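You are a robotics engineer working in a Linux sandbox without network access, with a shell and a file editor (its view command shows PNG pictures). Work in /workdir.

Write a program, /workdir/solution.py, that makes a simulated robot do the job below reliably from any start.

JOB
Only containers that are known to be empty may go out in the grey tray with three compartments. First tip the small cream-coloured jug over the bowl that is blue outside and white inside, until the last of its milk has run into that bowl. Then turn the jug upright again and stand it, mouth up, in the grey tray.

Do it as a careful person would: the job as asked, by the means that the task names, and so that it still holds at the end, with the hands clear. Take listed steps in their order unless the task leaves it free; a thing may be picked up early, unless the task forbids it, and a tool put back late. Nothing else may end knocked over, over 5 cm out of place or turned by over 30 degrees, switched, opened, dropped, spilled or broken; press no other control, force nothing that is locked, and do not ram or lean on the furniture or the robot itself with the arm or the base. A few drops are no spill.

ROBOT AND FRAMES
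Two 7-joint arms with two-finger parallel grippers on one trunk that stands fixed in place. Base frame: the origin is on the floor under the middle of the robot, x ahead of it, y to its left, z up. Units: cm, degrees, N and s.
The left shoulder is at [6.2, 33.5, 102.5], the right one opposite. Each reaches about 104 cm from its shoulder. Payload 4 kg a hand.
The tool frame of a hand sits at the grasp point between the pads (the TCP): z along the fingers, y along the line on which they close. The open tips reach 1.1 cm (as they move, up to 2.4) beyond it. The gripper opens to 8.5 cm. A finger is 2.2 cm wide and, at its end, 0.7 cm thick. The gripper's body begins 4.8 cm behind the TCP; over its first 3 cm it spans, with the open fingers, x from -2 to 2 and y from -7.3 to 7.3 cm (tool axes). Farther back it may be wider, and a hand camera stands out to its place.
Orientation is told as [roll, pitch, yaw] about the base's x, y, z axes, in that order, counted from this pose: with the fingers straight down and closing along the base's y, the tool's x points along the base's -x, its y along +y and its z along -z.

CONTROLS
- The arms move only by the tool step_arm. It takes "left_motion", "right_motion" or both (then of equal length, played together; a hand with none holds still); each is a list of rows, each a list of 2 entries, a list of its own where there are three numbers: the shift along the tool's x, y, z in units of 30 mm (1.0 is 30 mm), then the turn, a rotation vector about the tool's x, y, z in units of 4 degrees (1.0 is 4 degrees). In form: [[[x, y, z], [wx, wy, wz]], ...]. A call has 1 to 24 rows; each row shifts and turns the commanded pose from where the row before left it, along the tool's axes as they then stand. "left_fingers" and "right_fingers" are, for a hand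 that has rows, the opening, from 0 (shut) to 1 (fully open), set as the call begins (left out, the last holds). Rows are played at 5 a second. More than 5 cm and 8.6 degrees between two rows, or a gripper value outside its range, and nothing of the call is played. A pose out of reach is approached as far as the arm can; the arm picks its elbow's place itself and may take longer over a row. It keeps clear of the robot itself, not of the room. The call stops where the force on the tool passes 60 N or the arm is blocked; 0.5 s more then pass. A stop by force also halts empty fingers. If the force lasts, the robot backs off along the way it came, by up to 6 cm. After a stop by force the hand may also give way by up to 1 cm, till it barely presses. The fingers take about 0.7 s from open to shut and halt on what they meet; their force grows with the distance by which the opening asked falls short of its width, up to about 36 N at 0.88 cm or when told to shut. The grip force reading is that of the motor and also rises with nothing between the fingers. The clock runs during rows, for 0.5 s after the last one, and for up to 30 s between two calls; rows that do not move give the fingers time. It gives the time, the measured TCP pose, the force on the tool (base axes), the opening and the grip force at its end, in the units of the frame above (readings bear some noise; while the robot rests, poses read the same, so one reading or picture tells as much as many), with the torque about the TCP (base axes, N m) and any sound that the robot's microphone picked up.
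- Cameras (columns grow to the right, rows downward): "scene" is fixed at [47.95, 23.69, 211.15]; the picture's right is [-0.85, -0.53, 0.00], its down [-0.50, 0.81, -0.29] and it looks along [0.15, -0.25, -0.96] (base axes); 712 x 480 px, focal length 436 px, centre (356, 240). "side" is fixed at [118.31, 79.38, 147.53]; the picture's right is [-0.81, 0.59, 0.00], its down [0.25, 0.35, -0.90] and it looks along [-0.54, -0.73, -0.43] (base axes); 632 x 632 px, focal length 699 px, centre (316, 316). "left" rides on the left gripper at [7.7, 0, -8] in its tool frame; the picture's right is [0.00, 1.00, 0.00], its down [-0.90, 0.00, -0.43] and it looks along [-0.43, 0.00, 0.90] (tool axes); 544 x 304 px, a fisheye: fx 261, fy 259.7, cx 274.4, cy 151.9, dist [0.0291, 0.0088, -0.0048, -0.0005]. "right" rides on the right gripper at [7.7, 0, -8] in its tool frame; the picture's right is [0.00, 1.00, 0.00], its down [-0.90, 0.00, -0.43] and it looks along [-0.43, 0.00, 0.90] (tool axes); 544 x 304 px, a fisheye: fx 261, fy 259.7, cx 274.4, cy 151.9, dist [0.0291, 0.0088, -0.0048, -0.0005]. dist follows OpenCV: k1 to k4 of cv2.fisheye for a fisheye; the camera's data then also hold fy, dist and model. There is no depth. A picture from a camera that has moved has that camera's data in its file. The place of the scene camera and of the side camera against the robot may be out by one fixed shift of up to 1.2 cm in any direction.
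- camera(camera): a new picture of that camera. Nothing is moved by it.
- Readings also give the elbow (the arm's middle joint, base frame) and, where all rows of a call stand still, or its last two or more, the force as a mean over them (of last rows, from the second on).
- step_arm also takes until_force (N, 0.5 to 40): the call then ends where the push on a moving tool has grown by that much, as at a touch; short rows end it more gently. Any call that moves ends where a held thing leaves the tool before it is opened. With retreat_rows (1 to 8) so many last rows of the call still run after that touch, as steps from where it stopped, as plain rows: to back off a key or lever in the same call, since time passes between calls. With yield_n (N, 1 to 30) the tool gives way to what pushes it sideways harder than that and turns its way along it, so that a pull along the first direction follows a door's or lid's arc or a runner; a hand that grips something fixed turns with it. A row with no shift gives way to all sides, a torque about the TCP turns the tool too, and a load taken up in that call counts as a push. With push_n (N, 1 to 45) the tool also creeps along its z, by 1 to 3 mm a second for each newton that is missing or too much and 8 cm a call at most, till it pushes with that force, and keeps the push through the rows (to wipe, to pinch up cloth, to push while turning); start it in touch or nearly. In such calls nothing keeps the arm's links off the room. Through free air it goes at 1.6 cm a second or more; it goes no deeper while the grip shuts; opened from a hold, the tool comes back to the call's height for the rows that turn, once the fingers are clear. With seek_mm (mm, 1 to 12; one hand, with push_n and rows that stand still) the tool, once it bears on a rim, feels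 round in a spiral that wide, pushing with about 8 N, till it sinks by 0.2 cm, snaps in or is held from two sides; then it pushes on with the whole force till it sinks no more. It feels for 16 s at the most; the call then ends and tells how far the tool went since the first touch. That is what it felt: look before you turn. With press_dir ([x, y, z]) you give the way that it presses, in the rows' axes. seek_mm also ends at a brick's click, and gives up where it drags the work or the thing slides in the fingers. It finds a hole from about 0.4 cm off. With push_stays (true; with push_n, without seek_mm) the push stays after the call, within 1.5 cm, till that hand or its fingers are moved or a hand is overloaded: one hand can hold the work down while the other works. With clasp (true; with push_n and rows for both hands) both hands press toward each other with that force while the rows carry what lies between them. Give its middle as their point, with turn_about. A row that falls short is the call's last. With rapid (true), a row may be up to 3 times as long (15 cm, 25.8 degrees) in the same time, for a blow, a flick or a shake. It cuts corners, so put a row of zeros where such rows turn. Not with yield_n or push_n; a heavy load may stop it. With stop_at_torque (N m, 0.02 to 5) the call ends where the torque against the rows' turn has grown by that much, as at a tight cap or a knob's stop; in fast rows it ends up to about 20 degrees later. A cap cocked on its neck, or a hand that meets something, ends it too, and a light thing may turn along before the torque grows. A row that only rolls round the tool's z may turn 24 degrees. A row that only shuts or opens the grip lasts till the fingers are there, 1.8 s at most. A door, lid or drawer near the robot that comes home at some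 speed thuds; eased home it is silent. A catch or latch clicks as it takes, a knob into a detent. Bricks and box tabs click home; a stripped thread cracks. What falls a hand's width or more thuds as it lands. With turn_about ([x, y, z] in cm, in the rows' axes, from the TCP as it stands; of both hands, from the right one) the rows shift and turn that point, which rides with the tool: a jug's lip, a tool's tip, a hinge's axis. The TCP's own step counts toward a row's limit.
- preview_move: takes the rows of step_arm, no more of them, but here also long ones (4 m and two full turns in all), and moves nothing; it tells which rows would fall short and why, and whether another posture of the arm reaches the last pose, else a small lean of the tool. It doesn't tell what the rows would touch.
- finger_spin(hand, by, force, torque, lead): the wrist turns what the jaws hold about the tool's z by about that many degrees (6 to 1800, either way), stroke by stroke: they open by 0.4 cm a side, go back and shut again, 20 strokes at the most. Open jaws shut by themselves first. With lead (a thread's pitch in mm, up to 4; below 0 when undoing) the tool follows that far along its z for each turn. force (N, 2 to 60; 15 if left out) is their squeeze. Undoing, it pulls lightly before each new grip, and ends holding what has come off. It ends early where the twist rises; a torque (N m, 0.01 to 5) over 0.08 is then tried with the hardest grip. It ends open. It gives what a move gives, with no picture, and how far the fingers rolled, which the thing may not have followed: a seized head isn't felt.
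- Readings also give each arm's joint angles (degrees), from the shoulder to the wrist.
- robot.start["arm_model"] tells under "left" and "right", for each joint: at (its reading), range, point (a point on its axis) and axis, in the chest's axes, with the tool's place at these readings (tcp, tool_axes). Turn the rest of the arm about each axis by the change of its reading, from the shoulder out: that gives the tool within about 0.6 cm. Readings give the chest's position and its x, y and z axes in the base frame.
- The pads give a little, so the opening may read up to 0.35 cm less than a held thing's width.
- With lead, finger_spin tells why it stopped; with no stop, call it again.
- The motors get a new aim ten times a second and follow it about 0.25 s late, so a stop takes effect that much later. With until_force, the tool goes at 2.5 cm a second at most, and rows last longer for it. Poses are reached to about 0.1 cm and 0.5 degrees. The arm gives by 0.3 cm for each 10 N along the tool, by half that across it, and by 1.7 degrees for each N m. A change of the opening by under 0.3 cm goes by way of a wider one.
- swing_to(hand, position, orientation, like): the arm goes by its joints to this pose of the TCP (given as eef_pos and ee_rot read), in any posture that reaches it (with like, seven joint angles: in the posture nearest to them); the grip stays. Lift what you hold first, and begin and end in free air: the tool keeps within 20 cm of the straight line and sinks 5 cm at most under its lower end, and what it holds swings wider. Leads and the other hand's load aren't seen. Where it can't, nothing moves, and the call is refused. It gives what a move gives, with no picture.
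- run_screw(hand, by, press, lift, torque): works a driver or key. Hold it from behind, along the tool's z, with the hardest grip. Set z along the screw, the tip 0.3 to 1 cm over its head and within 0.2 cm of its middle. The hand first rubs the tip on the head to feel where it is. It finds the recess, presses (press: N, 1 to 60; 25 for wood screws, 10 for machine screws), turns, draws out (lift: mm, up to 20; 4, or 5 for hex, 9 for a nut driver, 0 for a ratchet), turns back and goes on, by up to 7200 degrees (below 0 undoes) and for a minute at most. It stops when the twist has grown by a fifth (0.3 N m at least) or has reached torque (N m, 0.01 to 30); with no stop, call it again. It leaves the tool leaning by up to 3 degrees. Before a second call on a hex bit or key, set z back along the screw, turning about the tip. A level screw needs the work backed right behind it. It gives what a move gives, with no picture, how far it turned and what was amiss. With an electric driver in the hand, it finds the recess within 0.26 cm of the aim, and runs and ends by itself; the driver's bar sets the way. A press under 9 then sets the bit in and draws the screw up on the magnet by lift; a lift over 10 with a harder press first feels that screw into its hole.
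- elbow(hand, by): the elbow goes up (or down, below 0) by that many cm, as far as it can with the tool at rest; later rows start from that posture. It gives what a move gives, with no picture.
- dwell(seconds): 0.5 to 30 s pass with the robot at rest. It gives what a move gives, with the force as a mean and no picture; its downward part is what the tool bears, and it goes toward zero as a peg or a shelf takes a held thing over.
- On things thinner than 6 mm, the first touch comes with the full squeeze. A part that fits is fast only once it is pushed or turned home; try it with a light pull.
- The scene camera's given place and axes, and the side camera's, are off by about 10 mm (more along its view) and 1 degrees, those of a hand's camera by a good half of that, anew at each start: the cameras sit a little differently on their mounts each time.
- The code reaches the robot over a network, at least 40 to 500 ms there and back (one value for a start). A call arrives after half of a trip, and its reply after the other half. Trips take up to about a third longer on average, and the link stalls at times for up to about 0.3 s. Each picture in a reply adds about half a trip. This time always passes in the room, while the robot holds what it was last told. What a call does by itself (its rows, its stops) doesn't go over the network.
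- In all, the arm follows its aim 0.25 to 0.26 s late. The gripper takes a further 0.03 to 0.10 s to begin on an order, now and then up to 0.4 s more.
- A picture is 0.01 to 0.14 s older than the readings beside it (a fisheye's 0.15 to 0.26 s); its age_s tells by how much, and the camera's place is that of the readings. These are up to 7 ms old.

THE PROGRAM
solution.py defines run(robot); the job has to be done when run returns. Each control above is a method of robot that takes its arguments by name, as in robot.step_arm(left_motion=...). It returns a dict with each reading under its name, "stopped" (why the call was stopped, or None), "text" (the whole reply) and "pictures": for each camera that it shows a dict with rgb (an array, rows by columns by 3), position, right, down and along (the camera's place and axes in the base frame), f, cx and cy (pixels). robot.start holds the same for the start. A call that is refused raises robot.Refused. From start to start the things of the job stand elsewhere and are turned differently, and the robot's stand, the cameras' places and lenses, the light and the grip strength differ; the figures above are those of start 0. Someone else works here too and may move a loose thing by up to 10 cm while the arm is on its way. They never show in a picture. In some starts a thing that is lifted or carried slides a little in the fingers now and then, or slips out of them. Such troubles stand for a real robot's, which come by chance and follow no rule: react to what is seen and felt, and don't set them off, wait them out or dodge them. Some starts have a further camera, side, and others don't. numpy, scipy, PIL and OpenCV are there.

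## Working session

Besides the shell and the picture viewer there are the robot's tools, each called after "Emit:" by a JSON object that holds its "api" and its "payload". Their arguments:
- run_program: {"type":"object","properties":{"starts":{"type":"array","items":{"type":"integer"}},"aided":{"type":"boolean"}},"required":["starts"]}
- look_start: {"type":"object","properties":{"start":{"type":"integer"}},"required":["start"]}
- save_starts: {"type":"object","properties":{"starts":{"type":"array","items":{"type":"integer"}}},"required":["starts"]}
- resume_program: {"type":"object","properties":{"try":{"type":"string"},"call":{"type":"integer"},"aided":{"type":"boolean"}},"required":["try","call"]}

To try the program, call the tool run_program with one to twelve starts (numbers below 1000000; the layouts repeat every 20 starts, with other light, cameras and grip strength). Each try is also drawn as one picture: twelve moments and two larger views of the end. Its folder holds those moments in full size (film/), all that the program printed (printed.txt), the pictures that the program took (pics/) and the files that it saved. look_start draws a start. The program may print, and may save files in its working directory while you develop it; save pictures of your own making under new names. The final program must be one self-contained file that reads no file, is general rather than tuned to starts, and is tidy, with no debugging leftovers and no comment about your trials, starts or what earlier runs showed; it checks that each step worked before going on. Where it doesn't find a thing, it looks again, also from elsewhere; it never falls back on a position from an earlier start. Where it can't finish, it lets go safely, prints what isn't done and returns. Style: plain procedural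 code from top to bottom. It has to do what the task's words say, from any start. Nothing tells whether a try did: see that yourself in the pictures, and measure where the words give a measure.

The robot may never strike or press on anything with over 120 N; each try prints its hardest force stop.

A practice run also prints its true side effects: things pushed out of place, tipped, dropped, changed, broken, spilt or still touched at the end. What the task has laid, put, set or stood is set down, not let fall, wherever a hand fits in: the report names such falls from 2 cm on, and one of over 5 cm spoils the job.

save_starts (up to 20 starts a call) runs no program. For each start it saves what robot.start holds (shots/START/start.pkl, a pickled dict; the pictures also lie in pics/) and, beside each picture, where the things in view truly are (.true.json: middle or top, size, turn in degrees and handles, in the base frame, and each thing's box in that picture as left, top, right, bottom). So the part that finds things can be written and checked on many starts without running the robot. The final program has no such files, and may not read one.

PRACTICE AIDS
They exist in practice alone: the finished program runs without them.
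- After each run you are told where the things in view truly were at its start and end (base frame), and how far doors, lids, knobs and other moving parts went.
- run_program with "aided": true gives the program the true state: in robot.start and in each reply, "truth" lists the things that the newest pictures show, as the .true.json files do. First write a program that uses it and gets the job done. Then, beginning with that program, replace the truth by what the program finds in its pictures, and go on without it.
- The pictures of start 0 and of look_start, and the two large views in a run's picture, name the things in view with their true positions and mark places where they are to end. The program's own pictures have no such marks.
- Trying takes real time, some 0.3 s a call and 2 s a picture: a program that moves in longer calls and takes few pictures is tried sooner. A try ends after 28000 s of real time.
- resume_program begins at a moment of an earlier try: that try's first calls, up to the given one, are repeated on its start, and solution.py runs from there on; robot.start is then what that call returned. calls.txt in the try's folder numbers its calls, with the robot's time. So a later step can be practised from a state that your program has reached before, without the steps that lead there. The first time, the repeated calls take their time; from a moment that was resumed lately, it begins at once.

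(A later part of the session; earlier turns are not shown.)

```bash
cd /workdir; ls; ls dev; cat dev/p0_head.py
```

```text
dev
pics
runs
shots
solution.py
start0
base.py
brief.sh
common.py
core.py
exp2.py
exp3.py
exp4.py
exp5.py
fitshape.py
fitshape2.py
hand.py
inhand.py
lint.py
logs.py
mont.py
p0_head.py
p0_neck.py
p1_see.py
p2_move.py
p2_neck.py
prof.py
shape.pkl
shape2.pkl
stub_see.py
t_col.py
t_lay.py
t_plan.py
t_plan4.py
t_plan5.py
t_see.py
"""Empty the milk jug into the blue and white bowl, then stand it in the grey tray.

The right hand takes the jug from the side, with one finger through the handle and the other under the spout,
so that a roll of the wrist pours. Things are found by fitting their outlines in the pictures of that hand's camera.
Lengths are in cm and angles in degrees, in the base frame unless a name says otherwise.
A pose is a pair (position, axes). A thing's frame is under the middle of its foot; the jug's x points to its handle.
"""
import cv2
import numpy as np
from scipy import ndimage
from scipy.interpolate import CubicSpline
from scipy.spatial.transform import Rotation, Slerp

UP = np.array([0.0, 0.0, 1.0])
FINGERS_DOWN = np.diag([-1.0, 1.0, -1.0])
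STILL = [[0.0, 0.0, 0.0], [0.0, 0.0, 0.0]]

# The counter and the things of the job. Walls and the handle are given as (radius, height).
COUNTER = 91.0
JUG_WALL = [(2.75, 0.15), (3.03, 1.0), (3.54, 2.5), (3.74, 4.0), (3.46, 5.5), (3.17, 7.0), (3.06, 8.3), (3.12, 9.6)]
JUG_HANDLE = [(3.11, 7.77), (4.8, 8.78), (6.66, 7.89), (7.19, 6.49), (6.25, 4.4), (4.84, 3.1), (3.56, 2.3)]
JUG_HEIGHT, JUG_NECK = 10.03, 8.6
SPOUT_TIP = np.array([-3.9, 0.0, JUG_HEIGHT])
LOOP_RADIUS, LOOP_HEIGHT = 4.0, 6.2
BOWL_WALL = [(3.4, 0.05), (4.02, 0.8), (4.75, 1.6), (6.03, 3.0), (7.07, 5.0), (7.45, 6.6)]
BOWL_RADIUS, BOWL_HEIGHT = 7.45, 6.8
TRAY_LENGTH, TRAY_WIDTH, TRAY_HEIGHT, TRAY_FLOOR = 47.0, 23.6, 4.2, 0.4

# The arm: the wrist lies this far behind the TCP and works within this span from the shoulder.
HAND_LENGTH = 31.0
WRIST_SPAN = (31.0, 71.3)

# The way of working. Nothing runs out of the jug up to DRY_TILT, and all of it does from EMPTY_TILT on.
STAND_OFF = 7.0
CARRY_LEVEL = COUNTER + 11.0
DRY_TILT, EMPTY_TILT, POUR_TILT = 55.0, 120.0, 132.0

# A map of the counter, seen from above.
CELL = 0.5
MAP_X, MAP_Y = np.meshgrid(np.arange(45.0, 125.0, CELL), np.arange(-85.0, 75.0, CELL), indexing="ij")
MAP_XY = np.stack([MAP_X, MAP_Y], axis=-1)


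# ---------------------------------------------------------------- geometry

def wrap(angle):
    return (angle + 180.0) % 360.0 - 180.0


def unit(vectors):
    return vectors / np.maximum(np.linalg.norm(vectors, axis=-1, keepdims=True), 1e-9)


def heading(angle):
    """The level unit vector (or vectors) at this azimuth."""
    angle = np.radians(angle)
    return np.stack([np.cos(angle), np.sin(angle), np.zeros_like(angle)], axis=-1)


def azimuth_of(vector):
    return np.degrees(np.arctan2(vector[..., 1], vector[..., 0]))


def angle_between(a, b):
    return np.degrees(np.arctan2(np.linalg.norm(np.cross(a, b)), a @ b))


def turn(axis, angle):
    return Rotation.from_rotvec(np.radians(angle) * unit(axis)).as_matrix()


def hand_axes(azimuth, dip):
    """Tool axes with the fingers along this azimuth, dipped below level, and the camera on top."""
    z = heading(azimuth) * np.cos(np.radians(dip)) - UP * np.sin(np.radians(dip))
    y = heading(azimuth - 90.0)
    return np.stack([np.cross(y, z), y, z], axis=1)


def placed(pose, points):
    return pose[0] + points @ pose[1].T


def compose(outer, inner):
    return placed(outer, inner[0]), outer[1] @ inner[1]


def inverse(pose):
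    return -pose[1].T @ pose[0], pose[1].T


def shifted(pose, shift):
    return pose[0] + shift, pose[1]


def backed_off(pose, distance):
    return shifted(pose, -distance * pose[1][:, 2])


def turned(pose, angle):
    """The pose turned about the vertical through its own position."""
    return pose[0], turn(UP, angle) @ pose[1]


def nudged(pose, step, pivot):
    """The pose after a step (shift and rotation vector) along its own axes, turning about a point of its own."""
    axes = Rotation.from_rotvec(step[3:], degrees=True).as_matrix()
    return compose(pose, (step[:3] + pivot - axes @ pivot, axes))


def yaw_of(pose):
    return azimuth_of(pose[1][:, 0])


def tilt_of(pose):
    return angle_between(pose[1][:, 2], UP)


def gap(a, b):
    """The level distance between two poses."""
    return np.linalg.norm((a[0] - b[0])[:2])


def twist_between(a, b):
    return np.degrees(Rotation.from_matrix(a[1].T @ b[1]).magnitude())


# ---------------------------------------------------------------- shapes

def spline(knots, count):
    way = np.concatenate([[0.0], np.cumsum(np.linalg.norm(np.diff(knots, axis=0), axis=1))])
    return CubicSpline(way, knots)(np.linspace(0.0, way[-1], count))


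def circle(radius, count):
    return radius * heading(np.linspace(0.0, 360.0, count + 1))


def rectangle(length, width, count):
    corners = np.array([[1, 0, 0], [1, 1, 0], [-1, 1, 0], [-1, -1, 0], [1, -1, 0], [1, 0, 0]]) * [length, width, 0] / 2
    return np.linspace(corners[:-1], corners[1:], count, axis=1).reshape(-1, 3)


def loft(line, profile, normal=UP):
    """A grid of points: the profile (outward, along the normal) swept along a line that is square to the normal."""
    outward = unit(np.cross(np.gradient(line, axis=0), normal))
    return line[:, None] + outward[:, None] * profile[:, :1] + normal * profile[:, 1:]


def vessel(wall, height, lip):
    """The outside of a round vessel with a rounded lip."""
    radius = wall[-1][0] + 0.03
    top = (radius - lip, height - lip) + circle(lip, 12)[:7, :2]
    profile = np.vstack([(wall[0][0] - 0.2, 0.0), spline(wall, 24), top, (radius - 2.0 * lip, height - 0.6)])
    return circle(1.0, 72)[:, None] * profile[:, :1] + UP * profile[:, 1:]


def skin(grid):
    """A grid of points with the surface's normal beside each."""
    return np.concatenate([grid, unit(np.cross(np.gradient(grid, axis=0), np.gradient(grid, axis=1)))], axis=-1)


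def jug_shape():
    body = vessel(JUG_WALL, JUG_HEIGHT, 0.17)
    spout = np.exp(-(wrap(azimuth_of(body) - 180.0) / 17.6) ** 2) * np.clip((body[..., 2] - 8.0) / 2.0, 0.0, 1.0)
    body += 0.76 * spout[..., None] * unit(body * [1.0, 1.0, 0.0])
    line = np.insert(spline(JUG_HANDLE, 24), 1, 0.0, axis=1)
    handle = loft(line, circle(1.0, 12)[:, :2] * [0.44, 0.67], np.array([0.0, -1.0, 0.0]))
    return {"skins": [skin(body), skin(handle)], "wall": JUG_WALL, "rim": circle(3.0, 24)[1:] + JUG_HEIGHT * UP}


def bowl_shape():
    return {"skins": [skin(vessel(BOWL_WALL, BOWL_HEIGHT, 0.08))], "wall": BOWL_WALL,
            "rim": circle(BOWL_RADIUS - 0.1, 48)[1:] + BOWL_HEIGHT * UP}


def tray_shape():
    edge = rectangle(TRAY_LENGTH - 0.2, TRAY_WIDTH - 0.2, 20)
    profile = np.array([(-0.1, 0.0), (0.0, 0.0)] + [(0.1, z) for z in np.linspace(0.1, TRAY_HEIGHT - 0.1, 4)]
                       + [(0.0, TRAY_HEIGHT), (-0.1, TRAY_HEIGHT)])
    return {"skins": [skin(loft(edge, profile))], "wall": [(0.0, 0.0)], "rim": edge[1::2] + TRAY_HEIGHT * UP}


def fingertip_shape():
    """The ends of the open fingers, in the tool frame."""
    profile = np.array([(0.05, z) for z in np.linspace(0.0, 0.97, 8)] + [(0.0, 1.02), (-0.1, 1.02)])
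    tip = loft(rectangle(1.88, 0.76, 12), profile) + [-0.03, 4.63, 0.0]
    return {"skins": [skin(tip), skin(tip[::-1] * [1, -1, 1])], "wall": [(0.0, 0.0)]}


def box_points(low, high):
    """Points on the faces of a box, close enough together that no wall on the map slips between them."""
    axes = [np.linspace(a, b, int(np.ceil((b - a) / 1.4)) + 1) for a, b in zip(low, high)]
    points = np.stack(np.meshgrid(*axes), axis=-1).reshape(-1, 3)
    return points[(np.isclose(points, low) | np.isclose(points, high)).any(axis=1)]


def finger_boxes(opening):
    """The pads and the links of both fingers, in the tool frame."""
    tip = np.sqrt(5.7 ** 2 - (opening / 2 - 0.55) ** 2) - 3.2
    boxes = [box_points([-1.1, opening / 2, -2.8], [1.1, opening / 2 + 0.9, tip]),
             box_points([-1.8, opening / 2, -5.0], [1.8, opening / 2 + 3.2, -2.8]),
             box_points([-1.8, 3.0, -9.5], [1.8, 5.0 + 0.28 * opening, -5.0])]
    return boxes + [box * [1, -1, 1] for box in boxes]


def hand_points(opening):
    """The outside of the hand in the tool frame: fingers, body, cameras and wrist."""
    return np.vstack(finger_boxes(opening)
                     + [circle(3.9 if z > -28.0 else 5.0, 16) + z * UP for z in np.arange(-32.0, -8.0, 1.5)]
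                     + [box_points([-5.6, -1.8, -12.5], [-3.8, 1.8, -8.6]),
                        box_points([6.0, -1.8, -11.6], [9.8, 1.8, -7.6]),
                        box_points([3.5, -4.8, -16.6], [7.4, 4.8, -14.2])])


JUG, BOWL, TRAY, FINGERTIPS = jug_shape(), bowl_shape(), tray_shape(), fingertip_shape()
JUG_POINTS = np.vstack([grid[::4, ::3, :3].reshape(-1, 3) for grid in JUG["skins"]])
OPEN_HAND, SHUT_HAND = hand_points(8.5), hand_points(7.0)
```

```bash
cd /workdir; cat dev/p1_see.py
```

```text
# ---------------------------------------------------------------- seeing

def project(view, points):
    """Pixels of the points in a fisheye picture."""
    x, y, z = np.moveaxis((points - view["position"]) @ view["axes"], -1, 0)
    radius = np.maximum(np.hypot(x, y), 1e-9)
    angle = np.arctan2(radius, z)
    scale = angle * np.polyval(np.append(view["dist"][::-1], 1.0), np.minimum(angle, 1.5) ** 2) / radius
    return np.stack([view["cx"] + view["f"] * scale * x, view["cy"] + view["fy"] * scale * y], axis=-1)


def sample(image, pixels):
    """The image's values at a list or a grid of pixels; NaN outside of it."""
    grid = (pixels - 0.5).astype(np.float32).reshape(len(pixels), -1, 2)
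    values = cv2.remap(image, grid, None, cv2.INTER_LINEAR, borderValue=(np.nan,) * 4)
    return values.reshape(pixels.shape[:-1] + image.shape[2:])


def make_view(picture, tool, camera_shift):
    """A picture with its lightness and two hues (toward red, toward yellow) and the camera's corrected place."""
    red, green, blue = np.log(cv2.GaussianBlur(picture["rgb"].astype(np.float32), (0, 0), 0.8) + 12.0).transpose(2, 0, 1)
    return dict(picture, tool=tool, position=picture["position"] + tool[1] @ camera_shift,
                axes=np.array([picture["right"], picture["down"], picture["along"]]).T,
                colours=np.dstack([(red + green + blue) / 3.0, red - green, green - blue]))


def blanked(view, blocks):
    """The view without what lies behind these convex clouds of points, given in the tool frame."""
    mask = np.zeros(view["colours"].shape[:2], np.uint8)
    for block in blocks:
        cv2.fillConvexPoly(mask, cv2.convexHull(project(view, placed(view["tool"], block)).astype(np.int32)), 1)
    mask = cv2.dilate(mask, np.ones((9, 9), np.uint8))
    return dict(view, colours=np.where(mask[..., None] > 0, np.float32(np.nan), view["colours"]))


def contrast(difference):
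    """How strong an edge a difference of colours makes, from 0 toward 1."""
    size = np.linalg.norm(difference * np.array([1.0, 4.0, 2.5], np.float32), axis=-1)
    return size / (size + 0.2)


def outline(shape, eye):
    """Points and normals, in the shape's frame, where its surface turns away from the eye and is not hidden."""
    found = []
    for grid in shape["skins"] + [grid.transpose(1, 0, 2) for grid in shape["skins"]]:
        facing = ((grid[..., :3] - eye) * grid[..., 3:]).sum(axis=-1)
        i, j = np.nonzero(facing[:-1] * facing[1:] < 0)
        share = (facing[i, j] / (facing[i, j] - facing[i + 1, j]))[:, None]
        found.append(grid[i, j] * (1.0 - share) + grid[i + 1, j] * share)
    points, normals = np.hsplit(np.vstack(found), 2)
    rays = points[:, None] + unit(eye - points)[:, None] * np.arange(0.0, 12.0, 0.6)[:, None]
    radii, heights = np.transpose(shape["wall"])
    hidden = np.hypot(rays[..., 0], rays[..., 1]) < np.interp(rays[..., 2], heights, radii, left=0.0, right=0.0) - 0.3
    return points[~hidden.any(axis=1)], normals[~hidden.any(axis=1)]


def edges_near(view, shape, pose, reach):
    """For each outline point in sight: the point, its pixel and direction, and how far off and strong the edge is."""
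    points, normals = outline(shape, placed(inverse(pose), view["position"]))
    pixels = project(view, placed(pose, points))
    across = unit(project(view, placed(pose, points + 0.01 * normals)) - pixels)
    steps = np.arange(-np.ceil(reach) - 1.0, np.ceil(reach) + 1.1, 0.5)
    colours = sample(view["colours"], pixels[:, None] + across[:, None] * steps[:, None])
    strengths, steps = contrast(colours[:, 4:] - colours[:, :-4]), steps[2:-2]
    seen = np.isfinite(strengths).all(axis=1)
    strengths = strengths[seen]
    peaks = strengths >= ndimage.maximum_filter1d(strengths, 5, axis=1)
    best = (peaks * strengths * (1.0 - 0.4 * (steps / reach) ** 2)).argmax(axis=1)
    return points[seen], pixels[seen], across[seen], steps[best], strengths[np.arange(len(best)), best]


def agreement(view, shape, pose):
    """The share of the outline in sight that lies on an edge of the picture."""
    offsets, strengths = edges_near(view, shape, pose, 5.0)[3:]
    return (np.exp(-(offsets / 2.0) ** 2) * np.minimum(strengths / 0.4, 1.0)).sum() / max(len(offsets), 40)


def fit(view, shape, pose, freedom, doubt):
    """Draw the outline onto the edges that lie within doubt cm. Freedom: the likely step along and about each axis."""
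    pivot = shape["skins"][0][..., :3].mean(axis=(0, 1))
    span = max(doubt * view["f"] / np.linalg.norm(placed(pose, pivot) - view["position"]), 3.0)
    for reach in np.geomspace(min(span, 30.0), 3.0, 7):
        points, pixels, across, offsets, strengths = edges_near(view, shape, pose, reach)
        slopes = np.stack([((project(view, placed(nudged(pose, 0.01 * step, pivot), points)) - pixels) * across).sum(1)
                           for step in np.diag(freedom)], axis=1) / 0.01
        step = np.zeros(6)
        for scale in (1.0, 0.4, 0.2):
            weights = strengths ** 2 / (reach * (1.0 + ((offsets - slopes @ step) / (scale * reach)) ** 2) ** 2)
            step = np.linalg.solve(slopes.T * weights @ slopes + np.eye(6), slopes.T * weights @ offsets)
        pose = nudged(pose, step * freedom, pivot)
    return agreement(view, shape, pose), pose


def likely_places(view, shape, floor, hue_matches, yaws, near):
    """The poses on the map where the shape's rim best lies on edges and encloses the right hue."""
    rim = shape["rim"]
    fine = ndimage.zoom(np.dstack([MAP_X, MAP_Y, np.full(MAP_X.shape, floor + rim[0, 2])]), (2, 2, 1), order=1)
    plane = cv2.resize(sample(view["colours"], project(view, fine)), MAP_X.shape[::-1], interpolation=cv2.INTER_AREA)
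    along_x, along_y = np.gradient(plane, axis=(0, 1))
    strengths = [contrast(2.0 * (x * along_x + y * along_y)) for x, y, _ in heading(np.arange(0.0, 180.0, 15.0))]
    layers = np.nan_to_num(np.array(strengths), nan=0.3)
    hues = np.where(np.isnan(plane[..., 0]), 0.5, hue_matches(plane)).astype(np.float32)
    scores = []
    for yaw in yaws:
        points = rim @ turn(UP, yaw).T
        bins = np.rint((azimuth_of(np.gradient(points, axis=0)) + 90.0) / 15.0).astype(int) % 12
        edge = sum(looked_up(layers[k], point) for k, point in zip(bins, points)) / len(points)
        hue = sum(looked_up(hues, share * point) for point in points[::2] for share in (0.4, 0.8)) / len(points)
        scores.append(edge * (0.3 + hue))
    best, which = np.max(scores, axis=0), np.argmax(scores, axis=0)
    best[np.isnan(plane[..., 0]) & (near is None)] = 0.0
    if near is not None:
        best[np.linalg.norm(MAP_XY - near[0][:2], axis=-1) > 13.0] = 0.0
    peaks = np.argwhere((best == ndimage.maximum_filter(best, 5)) & (best > 0.0))
    peaks = sorted(peaks, key=lambda peak: -best[tuple(peak)])
    return [(np.append(MAP_XY[i, j], floor), turn(UP, yaws[which[i, j]])) for i, j in peaks]


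def looked_up(layer, offset):
    """For each cell of the map, the layer's value at this offset from it."""
    return np.roll(layer, np.rint(-offset[:2] / CELL).astype(int), axis=(0, 1))


def is_cream(colours):
    return (colours[..., 1] < 0.16) & (colours[..., 2] > -0.02) & (colours[..., 2] < 0.5)


def is_white(colours):
    return (colours[..., 0] > 4.0) & (np.abs(colours[..., 1]) < 0.13) & (np.abs(colours[..., 2] - 0.04) < 0.14)


def is_blue(colours):
    return colours[..., 2] < -0.18


def is_grey(colours):
    return (colours[..., 1] + colours[..., 2] < 0.08) & (colours[..., 2] > -0.25)


def share_of(view, points, hue_matches):
    """The share of the points in sight that have the hue."""
    colours = sample(view["colours"], project(view, points))
    return hue_matches(colours).sum() / max(np.isfinite(colours[:, 0]).sum(), 4)


ON_COUNTER = np.array([1.0, 1.0, 0.0, 0.0, 0.0, 10.0])


def find_jug(view, floor, near=None):
    """The pose of the jug where it stands upright on this floor, or None."""
    fits = [(0.0, None)]
    for place in likely_places(view, JUG, floor, is_cream, [0.0], near)[:8 if near is None else 3]:
        place = fit(view, dict(JUG, skins=JUG["skins"][:1]), place, ON_COUNTER * [1, 1, 0, 0, 0, 0], 0.8)[1]
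        turns = sorted((turned(place, yaw) for yaw in np.arange(0.0, 360.0, 8.0)), key=lambda pose: -agreement(view, JUG, pose))
        fits += [fit(view, JUG, pose, ON_COUNTER, 0.6) for pose in turns[:2]]
    fits = [(score, pose) for score, pose in fits[1:] if share_of(view, placed(pose, JUG_POINTS), is_cream) > 0.6]
    score, pose = max(fits, key=lambda found: found[0], default=(0.0, None))
    LAST[:] = [score, sorted([f[0] for f in fits if gap(f[1], pose) > 2] + [0])[-1]]
    return pose if score > 0.3 else None


def find_bowl(view, near=None):
    """The pose of the bowl, or None. Unless it is sought near its last place, its blue outside must show."""
    fits = []
    for place in likely_places(view, BOWL, COUNTER, is_white, [0.0], near)[:8 if near is None else 3]:
        score, pose = fit(view, BOWL, place, ON_COUNTER * [1, 1, 0, 0, 0, 0], 1.0)
        side = heading(azimuth_of(view["position"] - pose[0]) + np.linspace(-40.0, 40.0, 9))
        if (share_of(view, placed(pose, BOWL["rim"] * [0.8, 0.8, 1.0]), is_white) > 0.6
                and (near is not None or share_of(view, pose[0] + 7.07 * side + 5.0 * UP, is_blue) > 0.5)):
            fits.append((score, pose))
    score, pose = max(fits, key=lambda found: found[0], default=(0.0, None))
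    LAST[:] = [score, sorted([f[0] for f in fits if gap(f[1], pose) > 2] + [0])[-1]]
    return pose if score > 0.3 else None


def find_tray(view, near=None):
    """The pose of the tray, or None."""
    fits = []
    for place in likely_places(view, TRAY, COUNTER, is_grey, np.arange(0.0, 180.0, 3.0), near)[:4]:
        score, pose = fit(view, TRAY, place, ON_COUNTER * [1, 1, 0, 0, 0, 0.3], 1.5)
        if share_of(view, placed(pose, TRAY["rim"] * [0.85, 0.75, 1.0]), is_grey) > 0.7:
            fits.append((score, pose))
    score, pose = max(fits, key=lambda found: found[0], default=(0.0, None))
    LAST[:] = [score, sorted([f[0] for f in fits if gap(f[1], pose) > 2] + [0])[-1]]
    return pose if score > 0.3 else None


def find_held_jug(view, held):
    """The jug's pose in the tool frame, sought about the one it last had there, or None."""
    pivot = LOOP_HEIGHT * UP
    starts = [nudged(held, np.array([0.0, 0.0, -slide, pitch, 0.0, 0.0]), pivot)
              for slide in (0.0, 0.8) for pitch in (0.0, 10.0, -10.0, 20.0, -20.0)]
    freedom = np.array([0.3, 0.4, 0.4, 6.0, 4.0, 6.0])
    score, pose = max((fit(view, JUG, compose(view["tool"], start), freedom, 0.9) for start in starts),
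                      key=lambda found: found[0])
    LAST[:] = [score, 0]
    return compose(inverse(view["tool"]), pose) if score > 0.3 else None


def find_camera_shift(view):
    """How far the camera sits from its stated place, in the tool frame, as the open fingertips show; or None."""
    starts = [shifted(view["tool"], view["tool"][1] @ [x, y, z])
              for x in (-0.7, 0.0, 0.7) for y in (-0.4, 0.4) for z in (-0.6, 0.6)]
    score, pose = max((fit(view, FINGERTIPS, start, np.array([0.5, 0.5, 0.5, 0.0, 0.0, 0.0]), 0.7) for start in starts),
                      key=lambda found: found[0])
    LAST[:] = [score, 0]
    return view["tool"][1].T @ (view["tool"][0] - pose[0]) if score > 0.3 else None


LAST = []
```

```bash
cd /workdir; cat dev/p2_move.py
```

```text
# ---------------------------------------------------------------- moving

def tool_pose(reading, hand="right"):
    axes = Rotation.from_euler("xyz", reading[hand + "_ee_rot"], degrees=True).as_matrix() @ FINGERS_DOWN
    return np.array(reading[hand + "_eef_pos"], float), axes


def rows_along(poses, pace, swivel):
    """Rows that pass through the poses at an even speed: at most pace cm and swivel degrees a row."""
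    positions = np.array([pose[0] for pose in poses])
    axes = Rotation.from_matrix([pose[1] for pose in poses])
    spans = np.maximum(np.linalg.norm(np.diff(positions, axis=0), axis=1) / pace,
                       np.degrees((axes[:-1].inv() * axes[1:]).magnitude()) / swivel)
    times = np.concatenate([[0.0], np.cumsum(spans + 1e-6)])
    ticks = np.linspace(0.0, times[-1], int(np.ceil(times[-1])) + 1)
    positions = np.stack([np.interp(ticks, times, column) for column in positions.T], axis=1)
    axes = Slerp(times, axes)(ticks)
    shifts = axes[:-1].inv().apply(np.diff(positions, axis=0)) / 3.0
    turns = (axes[:-1].inv() * axes[1:]).as_rotvec(degrees=True) / 4.0
    return np.stack([shifts, turns], axis=1).tolist()


def follow(robot, job, poses, pace=3.0, swivel=6.0, **options):
    """Move the right hand through the poses. Tells whether it came to the last one."""
    rows = rows_along([job["aim"]] + list(poses), pace, swivel)
    for first in range(0, len(rows), 24):
        job["reading"] = robot.step_arm(right_motion=rows[first:first + 24], **options)
        if job["reading"]["stopped"]:
            break
    pose = tool_pose(job["reading"])
    arrived = (not job["reading"]["stopped"] and np.linalg.norm(pose[0] - poses[-1][0]) < 0.8
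               and Rotation.from_matrix(pose[1].T @ poses[-1][1]).magnitude() < np.radians(3.0))
    job["aim"] = poses[-1] if arrived else pose
    return arrived


def set_fingers(robot, job, opening):
    job["reading"] = robot.step_arm(right_motion=[STILL] * 3, right_fingers=opening)
    return job["reading"]["right_gripper_width"]


def swing(robot, job, pose):
    """Go through free air to the pose, with the elbow up and the wrist midway between its stops."""
    wrist = pose[0] - HAND_LENGTH * pose[1][:, 2] - job["shoulder"]
    bend = np.degrees(2.0 * np.arccos(min(np.linalg.norm(wrist) / 73.5, 1.0)))
    lean = angle_between(wrist, UP) - 0.43 * bend
    like = [azimuth_of(wrist), lean, 0.0, bend, 0.0, angle_between(pose[1][:, 2], UP) - lean - bend, 0.0]
    orientation = Rotation.from_matrix(pose[1] @ FINGERS_DOWN).as_euler("xyz", degrees=True)
    try:
        job["reading"] = robot.swing_to(hand="right", position=pose[0].tolist(), orientation=orientation.tolist(),
                                        like=[float(angle) for angle in like])
    except robot.Refused:
        return follow(robot, job, [pose])
    job["aim"] = tool_pose(job["reading"])
    return np.linalg.norm(job["aim"][0] - pose[0]) < 2.0


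def keep_elbow_up(robot, job):
    """A roll of the hand draws the elbow down; bring it back over the line from shoulder to wrist."""
    wrist = job["aim"][0] - HAND_LENGTH * job["aim"][1][:, 2] - job["shoulder"]
    elbow = np.array(job["reading"]["right_elbow"]) - job["shoulder"]
    along = wrist / np.linalg.norm(wrist)
    outward = elbow - (elbow @ along) * along
    rise = np.linalg.norm(outward) * np.hypot(along[0], along[1]) - outward[2]
    if rise > 6.0:
        job["reading"] = robot.elbow(hand="right", by=float(rise - 1.0))


def park_left_hand(robot, job):
    """Take the left hand out of the way, with its camera turned to the counter."""
    axes = turn(UP, -35.0) @ turn(heading(-90.0), 35.0) @ FINGERS_DOWN
    rows = rows_along([tool_pose(job["reading"], "left"), (np.array([42.0, 42.0, 131.0]), axes)], 3.5, 6.0)
    job["reading"] = robot.step_arm(left_motion=rows[:24])


# ---------------------------------------------------------------- planning

def straight_azimuth(job, position):
    """The azimuth in which the right arm points at this place."""
    return azimuth_of(position - job["shoulder"])


def askew(job, pose):
    """By how much the hand points aside from the arm's own line."""
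    return wrap(azimuth_of(pose[1][:, 2]) - straight_azimuth(job, pose[0]))


def in_reach(job, pose):
    wrist = pose[0] - HAND_LENGTH * pose[1][:, 2] - job["shoulder"]
    return (WRIST_SPAN[0] < np.linalg.norm(wrist) < WRIST_SPAN[1]
            and angle_between(wrist * [1, 1, 0], pose[1][:, 2] * [1, 1, 0]) < 80.0)


def on_map(grid, points):
    rows = np.clip(np.rint((points[..., 0] - MAP_X[0, 0]) / CELL).astype(int), 0, grid.shape[0] - 1)
    columns = np.clip(np.rint((points[..., 1] - MAP_Y[0, 0]) / CELL).astype(int), 0, grid.shape[1] - 1)
    return grid[rows, columns]


def height_map(job, margin):
    """How high the counter, the bowl and the tray's walls stand, each widened by the margin."""
    heights = np.full(MAP_X.shape, COUNTER)
    along, across = np.abs((MAP_XY - job["tray"][0][:2]) @ job["tray"][1][:2, :2]).transpose(2, 0, 1)
    outside = np.maximum(along - TRAY_LENGTH / 2, across - TRAY_WIDTH / 2)
    heights[outside < 0] += TRAY_FLOOR
    walls = (np.abs(outside) < margin) | ((outside < 0) & (np.abs(along - TRAY_LENGTH / 6) < margin))
    heights[walls] = COUNTER + TRAY_HEIGHT
    heights[np.linalg.norm(MAP_XY - job["bowl"][0][:2], axis=-1) < BOWL_RADIUS + margin] = COUNTER + BOWL_HEIGHT
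    return heights


def height_maps(job):
    return [height_map(job, margin) for margin in (0.7, 1.3, 1.9, 2.5)]


def clearance(heights, points):
    """By how much the lowest of the points clears what lies under it."""
    return (points[..., 2] - on_map(heights, points)).min(axis=-1)


def grip_cost(job, maps, pose):
    """How awkward it is to bring the open hand to the pose along its fingers; infinite where it can't be done."""
    way_in = [shifted(pose, -back * pose[1][:, 2]) for back in np.linspace(0.0, STAND_OFF, 5)]
    if abs(askew(job, pose)) > 55.0 or not (in_reach(job, way_in[0]) and in_reach(job, way_in[-1])):
        return np.inf
    swept = np.vstack([placed(step, OPEN_HAND) for step in way_in])
    room = sum(clearance(heights, swept) > 0.6 for heights in maps)
    return 0.4 * abs(askew(job, pose)) + 6.0 * (len(maps) - room) if room > 0 else np.inf


def through_handle(jug, azimuth, dip):
    """The tool pose that has one finger in the middle of the handle's loop and the other under the spout."""
    axes = hand_axes(azimuth, dip)
    ahead = LOOP_RADIUS / np.tan(np.radians(abs(wrap(azimuth - yaw_of(jug)))))
    return jug[0] + LOOP_HEIGHT * UP + ahead * heading(azimuth) + 0.7 * axes[:, 2], axes


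def plan_grip(job, maps, jug):
    """The cost and the tool pose of the best grip through the handle."""
    options = []
    for off_handle in np.outer([1, -1], np.arange(80.0, 101.0, 4.0)).ravel():
        for dip in (20.0, 25.0, 30.0):
            pose = through_handle(jug, yaw_of(jug) + off_handle, dip)
            options.append((grip_cost(job, maps, pose) + abs(abs(off_handle) - 92.0) + 1.5 * (dip - 20.0), pose))
    return min(options, key=lambda option: option[0])


def plan_twist(job, maps, jug):
    """The cost, the tool pose and the angle of the best turn of the jug by its neck that brings its handle round."""
    holds = [(off_handle, dip) for off_handle in np.arange(-45.0, 46.0, 15.0) for dip in (35.0, 25.0, 45.0)]
    holds += [(off_handle, dip) for off_handle in (180.0, 168.0, -168.0) for dip in (45.0, 52.0)]
    holds = [(jug[0] + JUG_NECK * UP, hand_axes(yaw_of(jug) + off_handle, dip)) for off_handle, dip in holds]
    holds = [pose for pose in holds if grip_cost(job, maps, pose) < np.inf]
    options = [(np.inf, None, 0.0)]
    for angle in np.outer([1, -1], np.arange(20.0, 81.0, 15.0)).ravel():
        afterwards = min(plan_grip(job, maps, turned(jug, angle))[0], 200.0 - abs(angle))
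        for pose in holds:
            during = max(grip_cost(job, maps, turned(pose, share * angle)) for share in (0.0, 0.33, 0.67, 1.0))
            options.append((afterwards + 0.7 * during, pose, angle))
    return min(options, key=lambda option: option[0])


def upright_axes(job, azimuth):
    """Tool axes, pointing along this azimuth, with which the held jug is upright."""
    axes = job["held"][1].T
    return turn(UP, azimuth - azimuth_of(axes[:, 2])) @ axes


def holding(job, point_of_jug, position, axes):
    """The tool pose with these axes that brings a point of the held jug to the position."""
    return position - axes @ placed(job["held"], point_of_jug), axes


def load_points(job):
    """The hand and the jug in it, in the tool frame."""
    return np.vstack([SHUT_HAND, placed(job["held"], JUG_POINTS)])


def aloft(job, pose, level):
    """The pose, raised or lowered so that the lowest point of hand and jug is at this level."""
    return shifted(pose, (level - placed(pose, load_points(job))[:, 2].min()) * UP)


def pouring_pose(job, azimuth, tilt):
    """The tool pose that has the jug so tilted toward its spout, with the lip over the middle of the bowl."""
    upright = upright_axes(job, azimuth)
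    toward = -(upright @ job["held"][1])[:, 0]
    pose = holding(job, SPOUT_TIP, job["bowl"][0] - toward, turn(np.cross(UP, toward), tilt) @ upright)
    return aloft(job, pose, COUNTER + BOWL_HEIGHT + 1.5)


def plan_pour(job, azimuth, first, last):
    return [pouring_pose(job, azimuth, tilt) for tilt in np.linspace(first, last, 12)]


def choose_pour(job):
    """The hand's azimuth for pouring, or None."""
    straight = straight_azimuth(job, job["bowl"][0])
    for off in (0.0, 12.0, -12.0, 24.0, -24.0):
        azimuth = straight + off + 8.0 * np.sign(job["held"][1][1, 0])
        if all(in_reach(job, pose) for pose in plan_pour(job, azimuth, 0.0, POUR_TILT)):
            return azimuth
    return None


def standing_pose(job, spot, azimuth, lean):
    """The tool pose in which the held jug touches down at the spot, leaning away from the hand by this angle."""
    axes = turn(heading(azimuth + 90.0), lean) @ upright_axes(job, azimuth)
    pose = holding(job, np.zeros(3), spot, axes)
    return shifted(pose, (spot[2] - placed(compose(pose, job["held"]), JUG_POINTS)[:, 2].min()) * UP)


def choose_stand(job, spots):
    """Of the (cost, spot) given, the (spot, azimuth, lean) that leaves hand and jug the most room, or None."""
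    maps = height_maps(job)
    dip = tilt_of((None, upright_axes(job, 0.0))) - 90.0
    options = []
    for lean in np.unique(np.clip(20.0 - dip, 0.0, [0.0, 5.0, 10.0, 15.0])):
        for cost, spot in spots:
            for off in np.arange(-30.0, 31.0, 10.0):
                azimuth = straight_azimuth(job, spot) + off
                pose = standing_pose(job, spot, azimuth, lean)
                if not (in_reach(job, pose) and in_reach(job, shifted(pose, 10.0 * UP))):
                    continue
                jug = compose(pose, job["held"])
                hands = [pose, through_handle((spot, jug[1]), azimuth, max(dip, 22.0))]
                hands, jug = np.vstack([placed(hand, OPEN_HAND) for hand in hands]), placed(jug, JUG_POINTS)
                room = sum(clearance(heights, hands) > 0.5 and clearance(heights, jug) > -0.1 for heights in maps)
                if room > 0:
                    options.append((cost + 0.03 * abs(off) + 0.2 * lean - 2.0 * room, (spot, azimuth, lean)))
    return min(options, key=lambda option: option[0], default=(None, None))[1]


def spots_in_tray(job):
    """Places on the floor of the three compartments, each with a cost: near the arm and midway is cheap."""
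    spots = []
    for middle in (-TRAY_LENGTH / 3, 0.0, TRAY_LENGTH / 3):
        for along in (-2.0, -1.0, 0.0, 1.0, 2.0):
            for across in (-4.0, -2.0, 0.0, 2.0, 4.0):
                spot = placed(job["tray"], np.array([middle + along, across, TRAY_FLOOR]))
                spots.append((0.1 * np.linalg.norm(spot - job["shoulder"]) + 0.2 * np.hypot(along, across), spot))
    return spots
```

```bash
cd /workdir; cat dev/exp5.py dev/stub_see.py dev/logs.py dev/t_see.py dev/brief.sh
```

```text
def view_pose(job,jug,az):
    return jug[0]-13*heading(az)+21*UP,hand_axes(az,32.)
def run(robot):
    import sys,io,contextlib
    buf=io.StringIO()
    try:
        with contextlib.redirect_stdout(buf): run2(robot)
    finally:
        open('notes.txt','w').write(buf.getvalue()); pickle.dump(LOG,open('log.pkl','wb'))
def run2(robot):
    st=robot.start
    job={'reading':st,'aim':tool_pose(st),'shoulder':np.array(st['chest position'])+st['arm_model']['right']['point'][1]}
    park_left_hand(robot,job)
    swing(robot,job,(np.array([53.,-12,130]),hand_axes(0.,47.))); note(job,'over')
    job.update(true_things(st))
    def see(cam,tag):
        T=snap(robot,job,cam,tag)
        for k in T:
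            if k in job and (k!='jug' or 'held' not in job) and gap(job[k],T[k])>1.5: print('MOVED',k,tag,np.round(T[k][0]-job[k][0],1),round(wrap(yaw_of(T[k])-yaw_of(job[k]))))
        job.update(T); return T
    for c in ('right','scene','left'): see(c,'survey')
    for attempt in range(8):
        g=plan_grip(job,height_maps(job),job['jug'])
        az=azimuth_of(g[1][1][:,2]) if g[0]<40 else straight_azimuth(job,job['jug'][0])
        ok=swing(robot,job,view_pose(job,job['jug'],az)); note(job,'view')
        see('right','view')
        if tilt_of(job['jug'])>10: print('fallen'); return
        g=plan_grip(job,height_maps(job),job['jug']); angle=None
        if g[0]>40:
            _,g,angle=plan_twist(job,height_maps(job),job['jug'])
            if g is None: print('no twist'); return
        else: g=g[1]
        print('grasp dip',round(tilt_of(g)-90),'off',round(wrap(azimuth_of(g[1][:,2])-yaw_of(job['jug']))),'askew',round(askew(job,g)),angle)
        follow(robot,job,[shifted(g,-7*g[1][:,2])]); note(job,'pre')
        old=job['jug']; see('right','pre')
        if gap(old,job['jug'])>0.5:
            follow(robot,job,[view_pose(job,old,az)]); continue
        follow(robot,job,[g],pace=1.0); note(job,'in')
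        see('right','in')
        w=set_fingers(robot,job,0.0)
        if angle is not None:
            note(job,'neck'); g=turned(g,angle); follow(robot,job,[g],swivel=5.); note(job,'twisted')
            set_fingers(robot,job,1.0); follow(robot,job,[shifted(g,-7*g[1][:,2]),view_pose(job,job['jug'],azimuth_of(g[1][:,2]))],pace=1.5); note(job,'off'); see('right','off')
            continue
        def held(tag):
            job.setdefault('held',compose(inverse(tool_pose(job['reading'])),job['jug']))
            T=see('right',tag); job['held']=compose(inverse(tool_pose(job['reading'])),T['jug'])
            job.setdefault('held0',job['held'][1]); note(job,tag)
            return job['reading']['right_gripper_width']>4
        if not held('shut'): return
        follow(robot,job,[aloft(job,g,CARRY_LEVEL)],pace=1.5)
        if not held('lift'): return
        az=choose_pour(job); print('pour',az,job['bowl'][0])
        follow(robot,job,[aloft(job,pouring_pose(job,az,0.),CARRY_LEVEL)],pace=2.5)
        if not held('bowl'): return
        see('scene','bowl')
        follow(robot,job,plan_pour(job,az,10.,DRY_TILT),pace=2.,swivel=7.)
        if not held('dry'): return
        see('left','dry')
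        keep_elbow_up(robot,job)
        ok=follow(robot,job,plan_pour(job,az,DRY_TILT,POUR_TILT),pace=1.,swivel=3.)
        job['reading']=robot.dwell(seconds=2.0)
        if not held('poured'): return
        ok=follow(robot,job,plan_pour(job,az,POUR_TILT,10.)+[aloft(job,pouring_pose(job,az,0.),CARRY_LEVEL)],pace=2.,swivel=7.)
        if not held('back'): return
        keep_elbow_up(robot,job)
        see('scene','totray')
        st=choose_stand(job,spots_in_tray(job)); print('place',st,job['tray'][0])
        follow(robot,job,[aloft(job,standing_pose(job,*st),CARRY_LEVEL)],pace=2.5)
        if not held('tray'): return
        st=choose_stand(job,spots_in_tray(job)); p=standing_pose(job,*st)
        follow(robot,job,[aloft(job,p,CARRY_LEVEL),shifted(p,4.5*UP)],pace=1.5)
        if not held('low'): return
        st=choose_stand(job,spots_in_tray(job)); p=standing_pose(job,*st); print('place',st,'dip',round(tilt_of(p)-90))
        follow(robot,job,[shifted(p,4.5*UP),shifted(p,1.5*UP)],pace=1.5)
        follow(robot,job,[shifted(p,-UP)],pace=0.3,until_force=3); held('touch')
        set_fingers(robot,job,1.0); held('open')
        jug=job['jug']; q=through_handle(jug,st[1],max(22.,tilt_of(p)-90))
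        follow(robot,job,[q,shifted(q,-7*q[1][:,2])],pace=0.8); held('out')
        follow(robot,job,[view_pose(job,jug,st[1])]); held('end'); see('scene','end')
        return
import pickle
LOG=[]
def truth(r): return {t['name']:t for t in r['truth']}
PRIOR=[np.eye(3)]
def true_jug(t):
    c=np.array(t['centre']); hd=np.array(t['handles'][0])-c
    if t['tilt']==0:
        R=turn(UP,t['yaw']); return c-R@[2,0,5],R
    from scipy.optimize import least_squares
    best=None
    for rv in list(Rotation.random(10,random_state=1).as_rotvec())+[Rotation.from_matrix(PRIOR[0]).as_rotvec()]:
        def f(v):
            R=Rotation.from_rotvec(v).as_matrix(); x=R[:,0]
            dy=(np.arctan2(x[1],x[0])-np.radians(t['yaw'])+np.pi)%(2*np.pi)-np.pi
            ext=np.abs(R[2])@np.array(t['size'])
            return np.r_[(R@[5.35,0,1.4]-hd)/0.07,(np.degrees(np.arccos(np.clip(R[2,2],-1,1)))-t['tilt'])/0.4,np.degrees(dy)*np.hypot(x[0],x[1])/0.4,(ext-(t['foot_top_z'][1]-t['foot_top_z'][0]))/0.1]
        s=least_squares(f,rv)
        if best is None or s.cost<best.cost: best=s
    R=Rotation.from_rotvec(best.x).as_matrix(); return c-R@[2,0,5],R
def true_things(r):
    T=truth(r); out={}
    if 'milk jug' in T: out['jug']=true_jug(T['milk jug'])
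    for k,n in (('bowl','clean cereal bowl'),('tray','cutlery tray')):
        if n in T: out[k]=(np.array(T[n]['centre'][:2]+[COUNTER]),turn(UP,T[n]['yaw']))
    return out
def snap(robot,job,cam,tag):
    if 'held' in job: PRIOR[0]=job['aim'][1]@job['held'][1]
    r=robot.camera(camera=cam); p=dict(r['pictures'][cam]); p['rgb']=cv2.imencode('.png',np.ascontiguousarray(p['rgb']))[1]
    T=true_things(r); raw=truth(r); keys=list(r); r=job['reading']
    LOG.append(dict(tag=tag,cam=cam,pic=p,things=T,tool=tool_pose(r),width=r['right_gripper_width'],t=r['time_s'],q=r['right_joint angles'],elbow=r['right_elbow'],raw=raw,keys=keys))
    return T
def note(job,tag):
    r=job['reading']; p=tool_pose(r)
    if 'held' in job: PRIOR[0]=p[1]@job['held'][1]
    T=true_things(r) if 'truth' in r else {}
    s=''
    if 'jug' in T:
        s='jug %s yaw %.0f tilt %.0f inhand %s'%(np.round(T['jug'][0],1),yaw_of(T['jug']),tilt_of(T['jug']),np.round(compose(inverse(T['jug']),p)[0],1))
        if 'held0' in job: s+=' rel %s'%np.round(Rotation.from_matrix(p[1].T@T['jug'][1]@job['held0'].T).as_rotvec(degrees=True)).astype(int)
    print('%-7s %5.1f %s err %.2f/%.1f w %.2f g %.0f q %s ez %.0f %s'%(tag,r['time_s'],(r['stopped'] or '')[:70],np.linalg.norm(p[0]-job['aim'][0]),np.degrees(Rotation.from_matrix(p[1].T@job['aim'][1]).magnitude()),r['right_gripper_width'],r['right_grip_force'],np.round(r['right_joint angles']).astype(int),r['right_elbow'][2],s))
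import pickle,glob,cv2,numpy as np
def entries(runs='*',tags=None,cam=None):
    for f in sorted(sum((glob.glob(f'/workdir/runs/{r}_start*/log.pkl') for r in runs.split(',')),[])):
        for i,l in enumerate(pickle.load(open(f,'rb'))):
            if (tags is None or l['tag'] in tags.split(',')) and (cam is None or l['cam']==cam):
                l['pic']['rgb']=cv2.imdecode(l['pic']['rgb'],1); l['name']=f.split('/')[-2].replace('_start','s')+'/%d'%i+l['tag']; l['run']=f.split('/')[-2]; yield l
def sheet(ims,cols,out='/tmp/a.png',scale=1.0,names=None):
    ims=[cv2.resize(np.ascontiguousarray(i),None,fx=scale,fy=scale,interpolation=cv2.INTER_AREA if scale<1 else cv2.INTER_CUBIC) for i in ims]
    if names:
        for i,n in zip(ims,names): cv2.putText(i,n,(3,12),0,0.4,(255,0,0),1)
    h=max(i.shape[0] for i in ims); w=max(i.shape[1] for i in ims)
    W=np.zeros((h*((len(ims)+cols-1)//cols),w*cols,3),np.uint8)
    for k,i in enumerate(ims): W[k//cols*h:k//cols*h+i.shape[0],k%cols*w:k%cols*w+i.shape[1]]=i if i.ndim==3 else i[...,None]
    cv2.imwrite(out,W[...,::-1])
import sys,time
from logs import *
exec(open('p0_head.py').read()+open('p1_see.py').read())
np.set_printoptions(precision=2,suppress=True,linewidth=170)
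MOUNT=(np.array([7.71,0,-8.]),None)
def toolof(l):
    p=l['pic']; R=l['tool'][1]; return p['position']-R@MOUNT[0],R
def overlay(v,shape,pose,im=None,col=(255,0,0),k=1.):
    im=cv2.resize(v['rgb'],None,fx=k,fy=k) if im is None else im
    if pose is not None:
        for u,w in edges_near(v,shape,pose,3.)[1]: cv2.circle(im,(int(u*k),int(w*k)),1,col,-1)
    return im
if __name__=='__main__':
    Q,cam,mount=pickle.load(open('shape2.pkl','rb'))
    for l in entries('007,009,010','survey,view','right'):
        if int(l['name'].split('/')[1].rstrip('surveyiw'))>3: continue
        v=make_view(l['pic'],toolof(l),np.zeros(3)); t=time.time(); s=find_camera_shift(v)
        print(l['name'],s,np.array(LAST[:1]),l['tool'][1].T@v['axes']@cam[l['run']][:3],round(time.time()-t,2))
#!/bin/bash
# brief.sh RUN [pattern]
for d in /workdir/runs/$1_start*; do echo == $(basename $d); grep -E "${2:-^(grasp|MOVED|twisted|shut|dry|poured|low|touch|end|no |fallen)|stopped}" $d/notes.txt | sed -e 's/ q \[[^]]*\]//; s/stopped in row \([0-9]*\) (right hand): the force on the tool changed by as muc/touch@\1/; s/jug \[[^]]*\]//; s/  */ /g' | cut -c1-150; done
```

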